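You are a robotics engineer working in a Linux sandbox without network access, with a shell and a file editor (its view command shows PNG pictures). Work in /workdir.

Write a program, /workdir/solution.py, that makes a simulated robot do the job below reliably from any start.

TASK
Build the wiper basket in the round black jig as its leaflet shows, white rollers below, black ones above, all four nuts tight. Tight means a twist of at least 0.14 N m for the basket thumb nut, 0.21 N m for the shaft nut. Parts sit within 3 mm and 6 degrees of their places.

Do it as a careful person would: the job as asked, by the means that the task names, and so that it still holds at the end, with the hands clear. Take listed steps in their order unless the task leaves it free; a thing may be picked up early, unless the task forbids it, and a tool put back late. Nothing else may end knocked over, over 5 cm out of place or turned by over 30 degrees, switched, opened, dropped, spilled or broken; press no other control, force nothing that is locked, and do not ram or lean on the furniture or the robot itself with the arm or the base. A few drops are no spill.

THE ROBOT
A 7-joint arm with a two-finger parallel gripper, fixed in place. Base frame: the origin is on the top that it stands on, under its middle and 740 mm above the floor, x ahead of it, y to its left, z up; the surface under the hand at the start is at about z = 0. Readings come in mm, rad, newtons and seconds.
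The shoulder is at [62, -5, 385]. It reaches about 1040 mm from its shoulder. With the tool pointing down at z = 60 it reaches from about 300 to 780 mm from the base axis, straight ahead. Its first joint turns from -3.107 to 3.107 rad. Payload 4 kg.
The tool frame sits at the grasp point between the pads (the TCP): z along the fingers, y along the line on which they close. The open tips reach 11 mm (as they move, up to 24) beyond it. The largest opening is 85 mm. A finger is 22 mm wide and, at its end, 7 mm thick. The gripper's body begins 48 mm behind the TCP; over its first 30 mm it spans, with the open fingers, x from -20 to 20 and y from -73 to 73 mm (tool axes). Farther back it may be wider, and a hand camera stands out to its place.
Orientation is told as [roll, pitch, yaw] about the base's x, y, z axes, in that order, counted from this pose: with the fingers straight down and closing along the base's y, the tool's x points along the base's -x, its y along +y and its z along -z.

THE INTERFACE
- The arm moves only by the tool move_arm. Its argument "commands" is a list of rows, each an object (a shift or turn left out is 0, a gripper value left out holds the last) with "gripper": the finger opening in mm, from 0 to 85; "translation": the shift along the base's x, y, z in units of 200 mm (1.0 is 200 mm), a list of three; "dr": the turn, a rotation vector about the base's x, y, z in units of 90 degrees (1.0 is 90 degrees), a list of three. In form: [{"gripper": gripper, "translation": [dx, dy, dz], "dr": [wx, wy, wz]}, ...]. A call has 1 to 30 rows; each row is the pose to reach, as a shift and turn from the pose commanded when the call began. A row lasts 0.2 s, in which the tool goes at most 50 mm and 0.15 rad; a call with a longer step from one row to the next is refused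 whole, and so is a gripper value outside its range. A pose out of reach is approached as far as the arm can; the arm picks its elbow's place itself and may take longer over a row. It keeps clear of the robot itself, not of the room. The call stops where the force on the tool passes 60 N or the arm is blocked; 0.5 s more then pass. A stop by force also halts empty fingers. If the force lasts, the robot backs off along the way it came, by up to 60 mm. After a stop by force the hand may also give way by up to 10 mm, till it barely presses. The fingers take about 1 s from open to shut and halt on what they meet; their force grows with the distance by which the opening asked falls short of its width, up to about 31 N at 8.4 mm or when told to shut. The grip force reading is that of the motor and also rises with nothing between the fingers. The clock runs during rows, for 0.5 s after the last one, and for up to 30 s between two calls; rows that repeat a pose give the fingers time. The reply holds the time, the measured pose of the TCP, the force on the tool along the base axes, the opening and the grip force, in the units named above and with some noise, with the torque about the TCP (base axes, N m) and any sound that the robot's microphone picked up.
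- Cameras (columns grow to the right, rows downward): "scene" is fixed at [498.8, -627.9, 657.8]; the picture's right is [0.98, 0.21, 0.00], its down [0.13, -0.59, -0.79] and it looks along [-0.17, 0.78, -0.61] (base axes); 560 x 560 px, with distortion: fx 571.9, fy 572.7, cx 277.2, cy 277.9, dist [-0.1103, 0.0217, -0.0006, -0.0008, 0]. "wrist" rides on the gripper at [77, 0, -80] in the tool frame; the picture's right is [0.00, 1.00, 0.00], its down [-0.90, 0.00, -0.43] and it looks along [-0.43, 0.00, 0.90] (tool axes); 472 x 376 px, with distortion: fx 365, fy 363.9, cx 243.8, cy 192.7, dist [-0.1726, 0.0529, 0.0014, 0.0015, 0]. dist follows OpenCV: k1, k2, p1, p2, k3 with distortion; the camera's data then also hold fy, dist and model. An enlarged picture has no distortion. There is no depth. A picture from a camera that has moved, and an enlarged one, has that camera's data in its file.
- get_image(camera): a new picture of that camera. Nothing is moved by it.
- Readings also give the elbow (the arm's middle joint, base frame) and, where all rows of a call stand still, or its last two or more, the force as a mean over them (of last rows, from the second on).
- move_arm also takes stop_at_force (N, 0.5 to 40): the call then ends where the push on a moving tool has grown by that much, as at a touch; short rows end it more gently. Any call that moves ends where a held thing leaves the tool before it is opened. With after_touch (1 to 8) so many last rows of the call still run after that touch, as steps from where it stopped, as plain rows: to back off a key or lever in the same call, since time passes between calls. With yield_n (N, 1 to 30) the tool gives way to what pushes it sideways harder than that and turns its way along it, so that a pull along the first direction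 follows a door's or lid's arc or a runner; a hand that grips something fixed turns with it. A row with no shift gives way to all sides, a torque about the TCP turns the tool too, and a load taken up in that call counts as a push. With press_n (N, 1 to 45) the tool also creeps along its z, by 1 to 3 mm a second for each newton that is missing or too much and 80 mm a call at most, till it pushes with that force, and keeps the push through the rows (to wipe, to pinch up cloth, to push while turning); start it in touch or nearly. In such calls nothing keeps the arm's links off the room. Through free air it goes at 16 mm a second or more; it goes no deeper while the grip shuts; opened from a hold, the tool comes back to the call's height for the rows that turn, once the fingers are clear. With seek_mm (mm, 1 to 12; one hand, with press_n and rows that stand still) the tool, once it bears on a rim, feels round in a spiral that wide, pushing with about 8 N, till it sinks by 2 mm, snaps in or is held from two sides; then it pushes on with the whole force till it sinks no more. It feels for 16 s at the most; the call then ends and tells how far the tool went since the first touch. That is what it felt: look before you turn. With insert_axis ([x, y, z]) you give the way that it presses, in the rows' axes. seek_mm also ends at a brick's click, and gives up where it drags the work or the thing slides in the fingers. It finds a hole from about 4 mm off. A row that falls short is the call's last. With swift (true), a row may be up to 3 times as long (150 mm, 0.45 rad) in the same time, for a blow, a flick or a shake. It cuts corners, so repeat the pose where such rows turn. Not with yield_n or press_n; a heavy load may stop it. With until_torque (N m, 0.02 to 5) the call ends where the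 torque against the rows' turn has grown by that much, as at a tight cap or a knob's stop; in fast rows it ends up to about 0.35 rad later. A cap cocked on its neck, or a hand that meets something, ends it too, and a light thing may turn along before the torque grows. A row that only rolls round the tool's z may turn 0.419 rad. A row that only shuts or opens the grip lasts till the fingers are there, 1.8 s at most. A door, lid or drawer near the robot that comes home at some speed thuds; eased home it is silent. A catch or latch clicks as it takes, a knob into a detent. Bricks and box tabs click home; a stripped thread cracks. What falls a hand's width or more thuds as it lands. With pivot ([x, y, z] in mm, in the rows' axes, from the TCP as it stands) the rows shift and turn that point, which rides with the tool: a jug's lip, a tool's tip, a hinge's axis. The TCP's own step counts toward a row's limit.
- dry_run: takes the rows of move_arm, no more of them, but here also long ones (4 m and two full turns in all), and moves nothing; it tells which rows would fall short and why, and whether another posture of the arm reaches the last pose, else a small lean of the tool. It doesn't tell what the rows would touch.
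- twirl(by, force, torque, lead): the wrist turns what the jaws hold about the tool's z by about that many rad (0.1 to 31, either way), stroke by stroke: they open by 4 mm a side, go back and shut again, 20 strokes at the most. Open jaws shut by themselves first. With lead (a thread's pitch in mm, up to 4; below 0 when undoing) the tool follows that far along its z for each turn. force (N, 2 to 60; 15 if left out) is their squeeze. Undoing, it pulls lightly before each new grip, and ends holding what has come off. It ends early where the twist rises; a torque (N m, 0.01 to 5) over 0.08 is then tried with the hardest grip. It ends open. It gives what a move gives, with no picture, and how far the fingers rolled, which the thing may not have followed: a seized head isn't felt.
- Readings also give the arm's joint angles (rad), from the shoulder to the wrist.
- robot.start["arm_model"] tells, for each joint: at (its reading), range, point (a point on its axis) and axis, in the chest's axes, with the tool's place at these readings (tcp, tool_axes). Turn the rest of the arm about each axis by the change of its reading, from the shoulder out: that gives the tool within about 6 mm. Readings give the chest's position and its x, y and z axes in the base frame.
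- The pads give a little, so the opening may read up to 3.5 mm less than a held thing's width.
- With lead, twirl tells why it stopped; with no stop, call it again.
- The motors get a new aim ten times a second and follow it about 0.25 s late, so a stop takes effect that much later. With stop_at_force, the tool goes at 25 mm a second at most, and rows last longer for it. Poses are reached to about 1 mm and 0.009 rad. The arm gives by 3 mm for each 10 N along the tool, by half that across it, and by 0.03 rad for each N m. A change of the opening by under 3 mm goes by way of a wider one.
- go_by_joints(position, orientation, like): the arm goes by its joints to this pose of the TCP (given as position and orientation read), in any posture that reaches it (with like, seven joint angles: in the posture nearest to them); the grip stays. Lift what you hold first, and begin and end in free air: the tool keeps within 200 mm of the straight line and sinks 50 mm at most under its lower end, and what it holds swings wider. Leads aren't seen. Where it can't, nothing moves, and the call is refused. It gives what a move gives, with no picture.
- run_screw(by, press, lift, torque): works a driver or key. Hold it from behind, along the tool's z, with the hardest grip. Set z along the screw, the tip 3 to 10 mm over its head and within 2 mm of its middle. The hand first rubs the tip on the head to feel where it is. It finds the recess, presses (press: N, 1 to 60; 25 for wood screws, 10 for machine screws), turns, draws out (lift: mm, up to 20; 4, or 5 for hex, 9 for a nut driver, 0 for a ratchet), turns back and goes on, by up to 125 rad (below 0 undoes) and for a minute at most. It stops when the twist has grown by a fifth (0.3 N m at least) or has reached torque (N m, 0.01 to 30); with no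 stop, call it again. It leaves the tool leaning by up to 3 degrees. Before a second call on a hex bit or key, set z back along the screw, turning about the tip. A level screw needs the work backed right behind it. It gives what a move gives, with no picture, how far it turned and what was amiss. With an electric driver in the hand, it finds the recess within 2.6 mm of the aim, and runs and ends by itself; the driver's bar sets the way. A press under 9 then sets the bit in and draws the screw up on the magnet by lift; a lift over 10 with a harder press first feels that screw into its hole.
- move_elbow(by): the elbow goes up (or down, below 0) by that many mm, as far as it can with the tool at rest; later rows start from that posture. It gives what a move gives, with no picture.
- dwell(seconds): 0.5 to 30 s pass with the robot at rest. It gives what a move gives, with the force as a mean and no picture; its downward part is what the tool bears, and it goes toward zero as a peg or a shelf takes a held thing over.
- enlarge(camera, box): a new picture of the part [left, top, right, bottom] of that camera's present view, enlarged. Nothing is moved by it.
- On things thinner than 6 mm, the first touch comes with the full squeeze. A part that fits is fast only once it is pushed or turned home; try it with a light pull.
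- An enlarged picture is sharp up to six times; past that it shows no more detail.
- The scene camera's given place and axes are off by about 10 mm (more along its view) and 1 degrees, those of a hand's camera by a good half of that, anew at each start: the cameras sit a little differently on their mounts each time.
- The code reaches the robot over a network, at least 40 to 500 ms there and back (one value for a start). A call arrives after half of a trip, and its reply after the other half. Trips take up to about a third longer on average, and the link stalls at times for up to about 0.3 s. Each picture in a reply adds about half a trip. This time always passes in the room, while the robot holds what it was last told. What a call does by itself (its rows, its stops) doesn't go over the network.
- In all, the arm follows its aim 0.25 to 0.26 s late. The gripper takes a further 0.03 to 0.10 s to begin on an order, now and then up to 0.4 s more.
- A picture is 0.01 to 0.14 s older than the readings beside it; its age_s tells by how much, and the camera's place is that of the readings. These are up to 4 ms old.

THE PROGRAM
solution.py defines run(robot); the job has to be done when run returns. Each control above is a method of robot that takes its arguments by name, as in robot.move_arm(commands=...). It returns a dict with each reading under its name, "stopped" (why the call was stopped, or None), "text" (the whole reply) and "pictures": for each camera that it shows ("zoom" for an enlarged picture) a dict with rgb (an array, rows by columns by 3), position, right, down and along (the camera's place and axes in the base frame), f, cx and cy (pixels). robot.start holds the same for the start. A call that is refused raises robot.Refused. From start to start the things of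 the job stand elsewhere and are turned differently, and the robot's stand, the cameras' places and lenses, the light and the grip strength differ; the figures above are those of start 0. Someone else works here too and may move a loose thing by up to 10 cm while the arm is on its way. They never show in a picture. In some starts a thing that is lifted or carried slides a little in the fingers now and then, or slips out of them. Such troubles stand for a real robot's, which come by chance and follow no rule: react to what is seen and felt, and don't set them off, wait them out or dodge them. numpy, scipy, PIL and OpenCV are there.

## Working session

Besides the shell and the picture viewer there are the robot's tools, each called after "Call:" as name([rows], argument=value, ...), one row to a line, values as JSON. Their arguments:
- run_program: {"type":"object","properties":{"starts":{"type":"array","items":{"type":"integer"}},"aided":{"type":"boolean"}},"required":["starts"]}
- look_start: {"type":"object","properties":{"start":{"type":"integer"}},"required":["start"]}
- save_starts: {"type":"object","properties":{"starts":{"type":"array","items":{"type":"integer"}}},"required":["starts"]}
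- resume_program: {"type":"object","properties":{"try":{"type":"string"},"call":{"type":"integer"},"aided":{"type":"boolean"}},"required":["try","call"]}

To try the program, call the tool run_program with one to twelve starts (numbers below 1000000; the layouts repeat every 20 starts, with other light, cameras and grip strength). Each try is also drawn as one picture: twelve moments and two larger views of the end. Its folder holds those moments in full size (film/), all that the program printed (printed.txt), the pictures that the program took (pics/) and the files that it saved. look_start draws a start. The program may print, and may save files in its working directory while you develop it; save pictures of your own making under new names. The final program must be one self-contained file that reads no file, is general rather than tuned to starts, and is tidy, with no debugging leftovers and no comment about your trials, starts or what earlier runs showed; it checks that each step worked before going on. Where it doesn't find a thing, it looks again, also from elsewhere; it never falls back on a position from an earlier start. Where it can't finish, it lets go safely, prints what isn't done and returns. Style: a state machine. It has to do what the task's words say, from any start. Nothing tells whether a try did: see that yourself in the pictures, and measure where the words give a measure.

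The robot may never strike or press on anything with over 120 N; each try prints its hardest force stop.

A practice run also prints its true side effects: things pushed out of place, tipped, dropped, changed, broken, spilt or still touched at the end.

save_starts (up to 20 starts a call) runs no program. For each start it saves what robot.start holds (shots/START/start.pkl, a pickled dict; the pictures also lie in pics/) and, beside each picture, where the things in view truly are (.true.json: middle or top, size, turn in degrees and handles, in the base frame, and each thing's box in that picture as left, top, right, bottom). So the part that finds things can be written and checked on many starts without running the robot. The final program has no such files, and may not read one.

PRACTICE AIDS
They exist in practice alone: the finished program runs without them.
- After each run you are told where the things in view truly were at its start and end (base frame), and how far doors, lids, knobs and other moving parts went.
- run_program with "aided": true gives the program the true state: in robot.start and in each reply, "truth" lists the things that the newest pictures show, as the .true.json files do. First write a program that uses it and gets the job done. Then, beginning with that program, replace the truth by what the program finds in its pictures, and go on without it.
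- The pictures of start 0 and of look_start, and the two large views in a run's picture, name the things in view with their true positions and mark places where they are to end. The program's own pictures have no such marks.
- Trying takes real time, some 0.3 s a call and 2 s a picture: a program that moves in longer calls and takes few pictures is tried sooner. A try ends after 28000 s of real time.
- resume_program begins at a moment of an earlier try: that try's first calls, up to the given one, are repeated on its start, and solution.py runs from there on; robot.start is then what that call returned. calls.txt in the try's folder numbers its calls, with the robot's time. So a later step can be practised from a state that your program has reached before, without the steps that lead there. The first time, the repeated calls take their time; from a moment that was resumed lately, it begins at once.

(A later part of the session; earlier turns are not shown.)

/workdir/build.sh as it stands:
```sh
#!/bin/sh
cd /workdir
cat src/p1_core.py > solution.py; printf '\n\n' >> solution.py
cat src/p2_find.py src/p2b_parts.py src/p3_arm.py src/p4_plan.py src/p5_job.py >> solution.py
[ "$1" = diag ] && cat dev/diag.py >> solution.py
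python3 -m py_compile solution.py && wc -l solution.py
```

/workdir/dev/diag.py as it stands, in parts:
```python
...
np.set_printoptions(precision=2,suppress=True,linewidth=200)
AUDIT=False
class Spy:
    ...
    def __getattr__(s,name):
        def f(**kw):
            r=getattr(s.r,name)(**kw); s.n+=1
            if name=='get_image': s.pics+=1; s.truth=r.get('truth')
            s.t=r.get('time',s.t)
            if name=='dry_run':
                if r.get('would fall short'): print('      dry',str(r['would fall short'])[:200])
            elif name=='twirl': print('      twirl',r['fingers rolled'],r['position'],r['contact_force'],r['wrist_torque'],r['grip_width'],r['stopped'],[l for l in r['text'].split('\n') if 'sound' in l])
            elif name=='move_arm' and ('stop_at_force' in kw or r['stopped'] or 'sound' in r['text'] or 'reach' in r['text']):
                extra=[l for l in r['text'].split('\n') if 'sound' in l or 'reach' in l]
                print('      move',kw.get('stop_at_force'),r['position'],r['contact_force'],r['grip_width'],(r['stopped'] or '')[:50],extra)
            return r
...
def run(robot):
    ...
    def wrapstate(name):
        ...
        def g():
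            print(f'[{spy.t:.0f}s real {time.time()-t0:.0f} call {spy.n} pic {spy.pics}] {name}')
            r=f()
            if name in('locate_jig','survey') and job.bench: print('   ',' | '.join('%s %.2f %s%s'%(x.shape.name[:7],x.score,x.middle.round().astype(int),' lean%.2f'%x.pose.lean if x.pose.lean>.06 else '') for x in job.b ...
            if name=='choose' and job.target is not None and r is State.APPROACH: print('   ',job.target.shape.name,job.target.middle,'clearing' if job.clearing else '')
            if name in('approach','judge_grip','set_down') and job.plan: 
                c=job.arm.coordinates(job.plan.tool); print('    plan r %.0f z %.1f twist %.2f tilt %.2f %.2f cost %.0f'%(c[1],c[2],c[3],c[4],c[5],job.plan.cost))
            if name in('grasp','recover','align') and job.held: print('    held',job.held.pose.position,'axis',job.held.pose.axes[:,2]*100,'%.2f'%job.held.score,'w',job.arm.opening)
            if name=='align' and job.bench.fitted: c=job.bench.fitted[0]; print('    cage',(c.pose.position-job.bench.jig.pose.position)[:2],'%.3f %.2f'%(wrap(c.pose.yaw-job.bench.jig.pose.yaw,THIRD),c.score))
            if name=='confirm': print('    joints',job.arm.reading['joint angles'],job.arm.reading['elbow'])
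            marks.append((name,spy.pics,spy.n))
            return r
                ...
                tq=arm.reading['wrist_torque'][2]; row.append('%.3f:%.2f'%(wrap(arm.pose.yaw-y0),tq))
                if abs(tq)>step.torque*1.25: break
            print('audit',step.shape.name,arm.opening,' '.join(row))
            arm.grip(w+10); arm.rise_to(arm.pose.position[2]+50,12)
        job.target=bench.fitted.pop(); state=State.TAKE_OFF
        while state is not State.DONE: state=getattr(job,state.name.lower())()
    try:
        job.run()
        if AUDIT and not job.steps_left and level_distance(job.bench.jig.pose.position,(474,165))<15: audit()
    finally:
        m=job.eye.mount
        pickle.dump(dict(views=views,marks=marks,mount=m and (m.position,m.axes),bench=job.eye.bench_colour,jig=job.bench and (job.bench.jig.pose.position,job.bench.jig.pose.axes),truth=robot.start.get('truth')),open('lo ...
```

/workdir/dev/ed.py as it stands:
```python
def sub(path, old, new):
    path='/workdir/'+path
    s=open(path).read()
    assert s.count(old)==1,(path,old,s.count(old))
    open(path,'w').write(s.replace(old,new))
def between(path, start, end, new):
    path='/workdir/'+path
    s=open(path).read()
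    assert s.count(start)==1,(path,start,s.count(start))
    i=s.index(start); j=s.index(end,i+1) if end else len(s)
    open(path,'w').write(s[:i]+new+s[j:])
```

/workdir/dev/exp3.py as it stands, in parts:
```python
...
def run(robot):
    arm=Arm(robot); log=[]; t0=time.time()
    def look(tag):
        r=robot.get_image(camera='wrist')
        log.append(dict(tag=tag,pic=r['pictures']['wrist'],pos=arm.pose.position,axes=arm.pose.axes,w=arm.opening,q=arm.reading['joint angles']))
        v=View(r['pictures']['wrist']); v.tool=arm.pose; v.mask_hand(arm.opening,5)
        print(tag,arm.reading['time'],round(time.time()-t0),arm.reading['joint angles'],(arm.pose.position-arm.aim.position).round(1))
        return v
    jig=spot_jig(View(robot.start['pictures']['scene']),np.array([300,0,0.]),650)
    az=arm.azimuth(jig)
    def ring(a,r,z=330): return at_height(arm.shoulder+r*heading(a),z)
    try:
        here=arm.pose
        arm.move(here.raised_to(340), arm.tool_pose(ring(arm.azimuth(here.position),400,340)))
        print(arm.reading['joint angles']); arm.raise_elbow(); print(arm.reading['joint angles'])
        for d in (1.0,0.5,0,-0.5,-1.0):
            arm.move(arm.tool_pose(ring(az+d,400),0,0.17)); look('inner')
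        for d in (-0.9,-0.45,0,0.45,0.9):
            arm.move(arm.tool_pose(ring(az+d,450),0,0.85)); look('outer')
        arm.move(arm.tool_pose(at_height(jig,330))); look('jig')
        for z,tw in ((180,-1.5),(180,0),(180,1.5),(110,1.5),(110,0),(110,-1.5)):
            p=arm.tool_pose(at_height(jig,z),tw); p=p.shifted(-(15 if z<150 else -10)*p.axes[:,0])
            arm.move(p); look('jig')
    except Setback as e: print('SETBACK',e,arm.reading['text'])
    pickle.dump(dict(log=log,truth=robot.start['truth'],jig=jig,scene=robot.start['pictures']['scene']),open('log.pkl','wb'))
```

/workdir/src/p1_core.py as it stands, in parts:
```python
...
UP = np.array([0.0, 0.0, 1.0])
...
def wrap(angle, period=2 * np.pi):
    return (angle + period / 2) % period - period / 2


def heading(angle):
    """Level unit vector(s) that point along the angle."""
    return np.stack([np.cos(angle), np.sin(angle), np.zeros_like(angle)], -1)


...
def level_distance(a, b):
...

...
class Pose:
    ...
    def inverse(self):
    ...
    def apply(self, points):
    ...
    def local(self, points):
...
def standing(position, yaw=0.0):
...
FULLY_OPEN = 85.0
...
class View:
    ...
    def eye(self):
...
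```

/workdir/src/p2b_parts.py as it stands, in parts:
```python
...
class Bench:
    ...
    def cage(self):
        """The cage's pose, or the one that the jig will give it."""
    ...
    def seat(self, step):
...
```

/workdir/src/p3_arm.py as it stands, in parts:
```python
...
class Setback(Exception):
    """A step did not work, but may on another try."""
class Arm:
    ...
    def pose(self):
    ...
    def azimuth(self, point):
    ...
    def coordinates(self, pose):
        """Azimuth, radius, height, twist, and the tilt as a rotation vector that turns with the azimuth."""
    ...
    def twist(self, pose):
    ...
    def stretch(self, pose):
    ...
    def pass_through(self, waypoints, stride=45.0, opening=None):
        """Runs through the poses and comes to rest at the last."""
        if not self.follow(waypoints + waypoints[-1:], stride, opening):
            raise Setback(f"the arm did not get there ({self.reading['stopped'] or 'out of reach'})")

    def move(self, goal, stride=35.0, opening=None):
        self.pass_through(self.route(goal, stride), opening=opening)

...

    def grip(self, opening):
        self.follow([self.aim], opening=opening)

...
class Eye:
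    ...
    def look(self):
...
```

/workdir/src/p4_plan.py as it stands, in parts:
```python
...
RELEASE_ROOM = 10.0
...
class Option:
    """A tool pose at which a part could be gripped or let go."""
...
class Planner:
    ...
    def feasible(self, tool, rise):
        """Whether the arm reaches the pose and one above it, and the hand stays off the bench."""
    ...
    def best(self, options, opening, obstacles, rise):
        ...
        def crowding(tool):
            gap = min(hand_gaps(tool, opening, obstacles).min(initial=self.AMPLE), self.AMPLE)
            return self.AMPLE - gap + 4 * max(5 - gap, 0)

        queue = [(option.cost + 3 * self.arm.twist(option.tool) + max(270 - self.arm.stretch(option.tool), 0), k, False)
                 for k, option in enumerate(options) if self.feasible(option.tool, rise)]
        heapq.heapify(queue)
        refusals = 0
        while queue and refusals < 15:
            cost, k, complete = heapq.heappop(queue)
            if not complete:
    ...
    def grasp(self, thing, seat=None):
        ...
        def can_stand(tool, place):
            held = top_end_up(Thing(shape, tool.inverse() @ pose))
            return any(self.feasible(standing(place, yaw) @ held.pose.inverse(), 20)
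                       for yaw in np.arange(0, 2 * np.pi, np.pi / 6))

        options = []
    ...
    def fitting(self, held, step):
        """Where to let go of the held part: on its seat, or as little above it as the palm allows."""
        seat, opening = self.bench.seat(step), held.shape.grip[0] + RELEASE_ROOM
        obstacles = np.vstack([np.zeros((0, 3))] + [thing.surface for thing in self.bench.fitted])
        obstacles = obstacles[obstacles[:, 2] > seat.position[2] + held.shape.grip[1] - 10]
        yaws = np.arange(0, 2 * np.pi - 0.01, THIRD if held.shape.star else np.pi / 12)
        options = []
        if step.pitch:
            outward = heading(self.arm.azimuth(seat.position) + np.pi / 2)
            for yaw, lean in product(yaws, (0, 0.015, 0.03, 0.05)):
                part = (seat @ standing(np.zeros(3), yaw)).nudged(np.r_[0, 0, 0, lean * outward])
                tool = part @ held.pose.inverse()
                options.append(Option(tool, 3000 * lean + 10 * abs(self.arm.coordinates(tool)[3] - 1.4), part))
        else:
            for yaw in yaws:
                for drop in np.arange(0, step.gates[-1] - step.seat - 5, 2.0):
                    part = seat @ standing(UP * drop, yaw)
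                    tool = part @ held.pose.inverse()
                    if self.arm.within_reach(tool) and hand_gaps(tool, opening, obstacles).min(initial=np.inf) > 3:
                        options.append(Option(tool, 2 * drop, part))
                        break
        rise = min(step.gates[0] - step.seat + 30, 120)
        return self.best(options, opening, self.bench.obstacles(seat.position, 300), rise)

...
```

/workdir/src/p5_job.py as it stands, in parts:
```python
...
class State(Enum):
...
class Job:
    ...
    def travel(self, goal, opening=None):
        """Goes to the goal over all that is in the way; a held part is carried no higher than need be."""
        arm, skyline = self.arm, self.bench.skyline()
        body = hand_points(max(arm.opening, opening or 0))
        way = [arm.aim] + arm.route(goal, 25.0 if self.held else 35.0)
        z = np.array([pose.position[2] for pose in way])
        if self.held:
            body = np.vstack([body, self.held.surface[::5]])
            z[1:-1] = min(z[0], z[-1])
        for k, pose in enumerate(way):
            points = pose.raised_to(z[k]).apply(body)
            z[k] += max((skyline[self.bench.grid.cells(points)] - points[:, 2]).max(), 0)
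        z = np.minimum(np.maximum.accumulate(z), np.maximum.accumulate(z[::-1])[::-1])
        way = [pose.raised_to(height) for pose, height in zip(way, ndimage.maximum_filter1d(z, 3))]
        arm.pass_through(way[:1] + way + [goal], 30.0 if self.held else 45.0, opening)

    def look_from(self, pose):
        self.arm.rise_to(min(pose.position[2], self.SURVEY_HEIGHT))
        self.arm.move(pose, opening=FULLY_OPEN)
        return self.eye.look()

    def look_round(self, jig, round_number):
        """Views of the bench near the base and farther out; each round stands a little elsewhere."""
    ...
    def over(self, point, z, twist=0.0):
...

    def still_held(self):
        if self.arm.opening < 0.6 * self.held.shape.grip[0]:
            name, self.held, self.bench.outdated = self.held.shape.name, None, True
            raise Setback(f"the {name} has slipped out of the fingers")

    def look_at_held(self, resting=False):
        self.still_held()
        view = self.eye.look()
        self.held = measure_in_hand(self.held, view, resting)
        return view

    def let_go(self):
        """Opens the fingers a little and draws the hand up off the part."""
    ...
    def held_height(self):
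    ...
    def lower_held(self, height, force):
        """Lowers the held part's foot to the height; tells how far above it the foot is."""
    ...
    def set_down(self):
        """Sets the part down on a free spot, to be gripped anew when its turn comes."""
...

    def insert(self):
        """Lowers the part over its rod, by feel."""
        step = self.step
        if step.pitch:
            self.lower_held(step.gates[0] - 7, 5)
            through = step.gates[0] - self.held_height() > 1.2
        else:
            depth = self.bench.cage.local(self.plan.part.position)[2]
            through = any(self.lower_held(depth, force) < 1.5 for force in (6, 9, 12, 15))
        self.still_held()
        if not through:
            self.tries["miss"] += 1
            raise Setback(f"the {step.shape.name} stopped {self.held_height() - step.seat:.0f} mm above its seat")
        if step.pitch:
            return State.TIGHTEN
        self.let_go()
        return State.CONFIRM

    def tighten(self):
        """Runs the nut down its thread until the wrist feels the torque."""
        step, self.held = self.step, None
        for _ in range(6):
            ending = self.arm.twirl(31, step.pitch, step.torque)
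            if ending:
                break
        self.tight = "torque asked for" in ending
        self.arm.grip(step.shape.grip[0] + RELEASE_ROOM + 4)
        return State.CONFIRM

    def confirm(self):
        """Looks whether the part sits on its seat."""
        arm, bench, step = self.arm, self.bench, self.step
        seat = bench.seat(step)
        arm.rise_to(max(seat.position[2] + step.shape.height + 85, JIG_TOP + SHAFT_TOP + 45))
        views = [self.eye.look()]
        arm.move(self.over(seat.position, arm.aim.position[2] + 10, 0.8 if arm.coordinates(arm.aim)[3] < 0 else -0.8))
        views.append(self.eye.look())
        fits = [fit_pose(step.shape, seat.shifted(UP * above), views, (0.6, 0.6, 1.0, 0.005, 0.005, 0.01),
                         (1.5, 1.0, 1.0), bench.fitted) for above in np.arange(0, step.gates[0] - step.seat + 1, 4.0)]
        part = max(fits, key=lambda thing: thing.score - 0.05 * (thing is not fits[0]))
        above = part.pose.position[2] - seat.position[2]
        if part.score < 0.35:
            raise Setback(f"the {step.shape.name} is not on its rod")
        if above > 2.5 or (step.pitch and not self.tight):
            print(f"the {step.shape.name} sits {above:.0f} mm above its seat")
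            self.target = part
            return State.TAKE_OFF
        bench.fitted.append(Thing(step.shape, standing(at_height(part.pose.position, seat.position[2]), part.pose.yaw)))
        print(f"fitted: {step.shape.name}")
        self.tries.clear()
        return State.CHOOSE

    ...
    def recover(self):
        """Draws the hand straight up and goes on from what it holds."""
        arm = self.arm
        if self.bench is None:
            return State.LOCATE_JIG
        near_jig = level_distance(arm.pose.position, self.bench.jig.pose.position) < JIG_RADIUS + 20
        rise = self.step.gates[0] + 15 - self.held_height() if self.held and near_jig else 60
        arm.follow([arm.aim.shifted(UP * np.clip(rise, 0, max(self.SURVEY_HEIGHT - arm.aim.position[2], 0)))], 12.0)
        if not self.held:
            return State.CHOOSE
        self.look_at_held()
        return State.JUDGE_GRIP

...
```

```bash
cd /workdir && cat > /tmp/e.py <<'EOF'
exec(open('/workdir/dev/ed.py').read())
sub('src/p3_arm.py','''            raise Setback(f"the arm did not get there ({self.reading['stopped'] or 'out of reach'})")
''','''            raise Setback(f"the arm did not get there ({self.reading['stopped'] or 'out of reach'})")
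        if np.linalg.norm(self.pose.position - self.aim.position) > 4:
            self.aim = self.pose
''')
sub('src/p3_arm.py','''    def grip(self, opening):''','''    def raise_elbow(self):
        """Brings the elbow back up once turns of the wrist have swung it to the side."""
        side = heading(self.azimuth(self.pose.apply(-self.HAND * UP)) + np.pi / 2)
        if abs((self.reading["elbow"] - self.shoulder) @ side) > 70:
            self.reading = self.robot.move_elbow(by=400)

    def grip(self, opening):''')
sub('src/p4_plan.py','''            return self.AMPLE - gap + 4 * max(5 - gap, 0)

        queue = [(option.cost + 3 * self.arm.twist(option.tool) + max(270 - self.arm.stretch(option.tool), 0), k, False)
''','''            return self.AMPLE - gap + 4 * max(5 - gap, 0)

        def strain(tool):
            slack = self.arm.stretch(tool) - self.arm.STRETCH[0]
            return 3 * self.arm.twist(tool) + max(25 - slack, 0) + 10 * max(9 - slack, 0)

        queue = [(option.cost + strain(option.tool), k, False)
''')
sub('src/p4_plan.py','''                tool = part @ held.pose.inverse()
                options.append(Option(tool, 3000 * lean + 10 * abs(self.arm.coordinates(tool)[3] - 1.4), part))
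''','''                options.append(Option(part @ held.pose.inverse(), 1500 * lean, part))
''')
sub('src/p4_plan.py','''            return any(self.feasible(standing(place, yaw) @ held.pose.inverse(), 20)
                       for yaw in np.arange(0, 2 * np.pi, np.pi / 6))
''','''            tools = (standing(place, yaw) @ held.pose.inverse() for yaw in np.arange(0, 2 * np.pi, np.pi / 6))
            return any(self.feasible(tool, 20) and self.arm.stretch(tool) > self.arm.STRETCH[0] + 12 for tool in tools)
''')
between('src/p5_job.py','    def still_held(','    def look_at_held(','''    def still_held(self):
        shape = self.held.shape
        if self.arm.opening < shape.grip[0] - 6:
            self.held, self.bench.outdated = None, True
            self.arm.grip(shape.grip[0] + RELEASE_ROOM)
            raise Setback(f"the {shape.name} has slipped out of the fingers")

''')
between('src/p5_job.py','    def insert(','    def tighten(','''    def insert(self):
        """Lowers the part over its rod, by feel; a nut only sinks in as far as the start of its thread."""
        step = self.step
        if step.pitch:
            self.lower_held(step.gates[0] - 7, 5)
            self.look_at_held()
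            through = self.held_height() < step.gates[0] - 1.5
        else:
            depth = self.bench.cage.local(self.plan.part.position)[2]
            through = any(self.lower_held(depth, force) < 3 for force in (6, 9, 12, 15))
            self.still_held()
        if not through:
            self.tries["miss"] += 1
            raise Setback(f"the {step.shape.name} stopped {self.held_height() - step.seat:.0f} mm above its seat")
        if step.pitch:
            return State.TIGHTEN
        self.let_go()
        return State.CONFIRM

''')
sub('src/p5_job.py','''        arm.move(self.over(seat.position, arm.aim.position[2] + 10, 0.8 if arm.coordinates(arm.aim)[3] < 0 else -0.8))
        views.append(self.eye.look())
''','''        twist = -0.9 if abs(wrap(arm.coordinates(arm.aim)[3] + 0.9)) > 1.0 else 0.9
        arm.move(self.over(seat.position, arm.aim.position[2] + 10, twist))
        arm.raise_elbow()
        views.append(self.eye.look())
''')
sub('src/p5_job.py','''        if not self.held:
            return State.CHOOSE
''','''        arm.raise_elbow()
        if not self.held:
            return State.CHOOSE
''')
sub('src/p5_job.py','''        self.arm.move(pose, opening=FULLY_OPEN)
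        return''','''        self.arm.move(pose, opening=FULLY_OPEN)
        if self.arm.twist(pose) < 0.5:
            self.arm.raise_elbow()
        return''')
sub('src/p5_job.py','''        if self.held:
            self.set_down()
''','''        if self.held:
            self.still_held()
            self.set_down()
''')
sub('dev/diag.py',"if name in('grasp','recover','align') and job.held","if name in('grasp','recover','align','insert') and job.held")
sub('dev/diag.py',"            elif name=='twirl':","            elif name=='move_elbow': print('      elbow',r['elbow'],r['joint angles'],r['position'],r['stopped'])\n            elif name=='twirl':")
sub('dev/diag.py',"'w',job.arm.opening)","'w',job.arm.opening,'h %.1f'%(job.held_height()-job.step.gates[0]) if name=='insert' else '')")
sub('dev/diag.py',"level_distance(job.bench.jig.pose.position,(474,165))<15","level_distance(job.bench.jig.pose.position,(545,162))<6")
sub('dev/diag.py',"AUDIT=False","AUDIT=True")
sub('dev/diag.py',"        m=job.eye.mount\n","        print('\\n'*40+'.'*3000)\n        m=job.eye.mount\n")
EOF
python3 /tmp/e.py && ./build.sh diag
```

```text
1645 solution.py
```

Call:
run_program(starts=[0,1], aided=true)

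```text
start 0: the program ran to its end; ended at 1828 s after 552 calls; force stops 0; side effects: wb knob is still touched; picture: runs/016_start0/film.png
truly, at the start (base frame, mm): rod cage middle [170.0, 320.0, 77.0], turned 156.0 degrees; steel spider middle [181.0, 107.0, 9.0], turned 130.0 degrees; steel spider middle [284.0, 219.0, 9.0], turned -77.0 degrees; white wiper roller middle [581.0, -160.0, 25.0], turned 26.0 degrees; white wiper roller middle [448.0, -87.0, 25.0], turned 50.0 degrees; white wiper roller middle [352.0, -225.0, 25.0], turned 58.0 degrees; black wiper roller middle [412.0, -19.0, 25.0], turned 111.0 degrees; black wiper roller middle [643.0, 23.0, 25.0], turned -17.0 degrees; black wiper roller middle [398.0, 132.0, 25.0], turned -124.0 degrees; spacer tube middle [435.0, 76.0, 19.0], turned 40.0 degrees; spreader dish middle [451.0, 172.0, 7.0], turned 120.0 degrees; basket thumb nut middle [333.0, 132.0, 8.0], turned -61.0 degrees; basket thumb nut middle [407.0, -139.0, 8.0], turned -140.0 degrees; basket thumb nut middle [324.0, -124.0, 8.0], turned 166.0 degrees; shaft nut middle [281.0, -77.0, 13.0], turned -34.0 degrees; roller peg stand middle [562.0, -25.0, 11.0], turned -45.0 degrees
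truly, at the end (base frame, mm): rod cage middle [320.0, 52.0, 85.0], turned 75.0 degrees; steel spider middle [321.0, 52.0, 73.0], turned 76.0 degrees; steel spider middle [335.0, 38.0, 129.0], turned -165.0 degrees; white wiper roller middle [345.0, 3.0, 38.0], turned 17.0 degrees; white wiper roller middle [366.0, 83.0, 38.0], turned 92.0 degrees; white wiper roller middle [285.0, 61.0, 38.0], turned 97.0 degrees; black wiper roller middle [366.0, 83.0, 94.0], turned 117.0 degrees; black wiper roller middle [345.0, 3.0, 94.0], turned -175.0 degrees; black wiper roller middle [286.0, 62.0, 94.0], turned -161.0 degrees; spacer tube middle [332.0, 49.0, 101.0], turned 30.0 degrees; spreader dish middle [332.0, 49.0, 144.0], turned -86.0 degrees; basket thumb nut middle [366.0, 84.0, 134.0], turned -132.0 degrees; basket thumb nut middle [345.0, 3.0, 134.0], turned 169.0 degrees; basket thumb nut middle [285.0, 62.0, 134.0], turned 178.0 degrees; shaft nut middle [262.0, 254.0, 316.0], turned 110.0 degrees; vacuum grease carton middle [318.0, 445.0, 18.0], turned -65.0 degrees
........................................................................................................................................................................................................................................................................................................................................................................................................................................................................................................................................................................................................................................................................................................................................................................................................................................................................................................................................................................................................................................................................................................................................................................................................................................................................................................................................................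...........................................................................................................................................................................................................................................................................................................................................................................................................................................................................................................................................................................................................................................................................................................................................................................................................................................................................................................................................................................................................................................................................................................................................................................................................................................

start 1: the program ran to its end; ended at 982 s after 380 calls; force stops 0; side effects: none; picture: runs/016_start1/film.png
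truly, at the start (base frame, mm): rod cage middle [794.0, 239.0, 77.0], turned -157.0 degrees; steel spider middle [675.0, 352.0, 9.0], turned 12.0 degrees; steel spider middle [719.0, 121.0, 9.0], turned -141.0 degrees; white wiper roller middle [328.0, -110.0, 25.0], turned -51.0 degrees; white wiper roller middle [576.0, 171.0, 33.0], turned -61.0 degrees; white wiper roller middle [263.0, 183.0, 25.0], turned -52.0 degrees; black wiper roller middle [497.0, 130.0, 33.0], turned -162.0 degrees; black wiper roller middle [625.0, 116.0, 12.0], turned -119.0 degrees; black wiper roller middle [430.0, 1.0, 25.0], turned 82.0 degrees; spacer tube middle [387.0, 176.0, 19.0], turned -90.0 degrees; spreader dish middle [646.0, 38.0, 7.0], turned -117.0 degrees; basket thumb nut middle [352.0, 220.0, 8.0], turned -110.0 degrees; basket thumb nut middle [422.0, 211.0, 8.0], turned -166.0 degrees; basket thumb nut middle [510.0, 71.0, 8.0], turned -50.0 degrees; shaft nut middle [353.0, -42.0, 13.0], turned 143.0 degrees; roller peg stand middle [470.0, -67.0, 11.0], turned -135.0 degrees
truly, at the end (base frame, mm): rod cage middle [552.0, 154.0, 85.0], turned -135.0 degrees; steel spider middle [675.0, 352.0, 9.0], turned 12.0 degrees; steel spider middle [719.0, 121.0, 9.0], turned -141.0 degrees; white wiper roller middle [556.0, 209.0, 38.0], turned -43.0 degrees; white wiper roller middle [587.0, 284.0, 12.0], turned -19.0 degrees; white wiper roller middle [578.0, 129.0, 38.0], turned -97.0 degrees; black wiper roller middle [422.0, 98.0, 25.0], turned -164.0 degrees; black wiper roller middle [625.0, 116.0, 12.0], turned -119.0 degrees; black wiper roller middle [430.0, 1.0, 25.0], turned 82.0 degrees; spacer tube middle [387.0, 176.0, 19.0], turned -90.0 degrees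; spreader dish middle [646.0, 38.0, 7.0], turned -117.0 degrees; basket thumb nut middle [352.0, 220.0, 8.0], turned -110.0 degrees; basket thumb nut middle [422.0, 211.0, 8.0], turned -166.0 degrees; basket thumb nut middle [510.0, 71.0, 8.0], turned -50.0 degrees; shaft nut middle [353.0, -42.0, 13.0], turned 143.0 degrees; roller peg stand middle [470.0, -67.0, 11.0], turned -135.0 degrees
...................................................................................................................................................................................................................................................................................................................................................................................................................................................................................................................................................................................................................................................................................................................................................................................................................................................................................................................................................................................................................................................................................................................................................................................................................................................................................................................................................................................................................................................................................................................................................................................................................................................................................................................................................................................................................................................................................................................................................................................................................................................................................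................................................................................................................................................................................................................................................................................................................................................................................................................................................................................................................
```

```bash
cd /workdir; sed -i "s/print('\\\\n'\*40+'.'\*3000)/print('\\\\n'*3000)/" dev/diag.py; grep -n "3000" dev/diag.py; cat > dev/brief.sh <<'EOF'
#!/bin/sh
# setbacks and milestones of a run
grep -v '^\s*$' $1/printed.txt | awk '/^\[/{t=$1" "$4" "$5" "$6" "$7} /^[a-zA-Z]/{print t, $0}' | cut -c1-${2:-170}
EOF
chmod +x dev/brief.sh; dev/brief.sh runs/016_start0; echo; dev/brief.sh runs/016_start1
```

```text
73:        print('\n'*3000)
[110s call 47 pic 16] fitted: rod cage
[150s call 69 pic 21] fitted: white roller
[194s call 93 pic 26] fitted: white roller
[232s call 113 pic 31] fitted: white roller
[267s call 135 pic 36] fitted: spider
[302s call 155 pic 41] fitted: spacer tube
[336s call 176 pic 46] fitted: black roller
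[371s call 199 pic 51] fitted: black roller
[392s call 213 pic 55] align: the arm did not get there (stopped in row 17: the held thing left the tool; the commanded pose is now the measured one)
[396s call 214 pic 55] recover: the black roller has slipped out of the fingers
[492s call 262 pic 69] fitted: black roller
[527s call 284 pic 74] fitted: spider
[757s call 323 pic 83] fitted: thumb nut
[960s call 347 pic 89] fitted: thumb nut
[1178s call 376 pic 95] fitted: thumb nut
[1216s call 397 pic 100] fitted: spreader dish
[1443s call 437 pic 109] the shaft nut sits 3 mm above its seat
[1676s call 465 pic 112] insert: the shaft nut stopped 12 mm above its seat
[1681s call 470 pic 114] set_down: something lies on the spot
[1692s call 477 pic 116] set_down: something lies on the spot
[1702s call 484 pic 118] set_down: something lies on the spot
[1712s call 491 pic 120] set_down: the shaft nut has slipped out of the fingers
[1792s call 528 pic 133] set_down: there is no room to set the shaft nut down
[1796s call 531 pic 134] set_down: there is no room to set the shaft nut down
[1801s call 534 pic 135] set_down: there is no room to set the shaft nut down
[1808s call 537 pic 136] set_down: there is no room to set the shaft nut down
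[1814s call 540 pic 137] set_down: there is no room to set the shaft nut down
[1818s call 543 pic 138] set_down: there is no room to set the shaft nut down
[1821s call 546 pic 139] set_down: there is no room to set the shaft nut down
[1824s call 549 pic 140] set_down: there is no room to set the shaft nut down
[1828s call 552 pic 141] set_down: there is no room to set the shaft nut down
[1828s call 552 pic 141] give_up: there is no room to set the shaft nut down
[1828s call 552 pic 141] Not done: shaft nut

[184s call 86 pic 22] fitted: rod cage
[213s call 104 pic 26] align: the arm did not get there (stopped in row 13: the held thing left the tool; the commanded pose is now the measured one)
[219s call 105 pic 26] recover: the white roller has slipped out of the fingers
[335s call 154 pic 40] fitted: white roller
[386s call 178 pic 45] fitted: white roller
[392s call 182 pic 47] approach: the arm did not get there (out of reach)
[456s call 211 pic 58] approach: the arm did not get there (out of reach)
[701s call 297 pic 91] approach: the arm did not get there (out of reach)
[954s call 379 pic 124] no white roller is to be found
[954s call 379 pic 124] Not done: white roller, spider, spacer tube, black roller, black roller, black roller, spider, thumb nut, thumb nut, thumb nut, spreader dish, sha
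```

```bash
cd /workdir; ls; wc -l src/*.py dev/*.py; cat build.sh; cat dev/brief.sh; ls runs | tail -8
```

```text
__pycache__
build.sh
dev
mont.py
pics
runs
shots
solution.py
src
start0
   537 src/p1_core.py
    87 src/p2_find.py
   190 src/p2b_parts.py
   181 src/p3_arm.py
   186 src/p4_plan.py
   387 src/p5_job.py
    59 dev/base.py
    28 dev/cal1.py
    21 dev/cam.py
    75 dev/diag.py
    11 dev/ed.py
    66 dev/exp1.py
    73 dev/exp2.py
    27 dev/exp3.py
    55 dev/exp4.py
    34 dev/exp5.py
    44 dev/lib.py
    39 dev/meas.py
    40 dev/meas2.py
     4 dev/show.py
    18 dev/t1.py
     9 dev/t2.py
     3 dev/t3.py
    17 dev/t4.py
    12 dev/t5.py
    32 dev/t6.py
    11 dev/t7.py
    10 dev/t8.py
  2256 total
#!/bin/sh
cd /workdir
cat src/p1_core.py > solution.py; printf '\n\n' >> solution.py
cat src/p2_find.py src/p2b_parts.py src/p3_arm.py src/p4_plan.py src/p5_job.py >> solution.py
[ "$1" = diag ] && cat dev/diag.py >> solution.py
python3 -m py_compile solution.py && wc -l solution.py
#!/bin/sh
# setbacks and milestones of a run
grep -v '^\s*$' $1/printed.txt | awk '/^\[/{t=$1" "$4" "$5" "$6" "$7} /^[a-zA-Z]/{print t, $0}' | cut -c1-${2:-170}
012_start0
012_start1
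012_start19
012_start2
014_start0
015_start0
016_start0
016_start1
```

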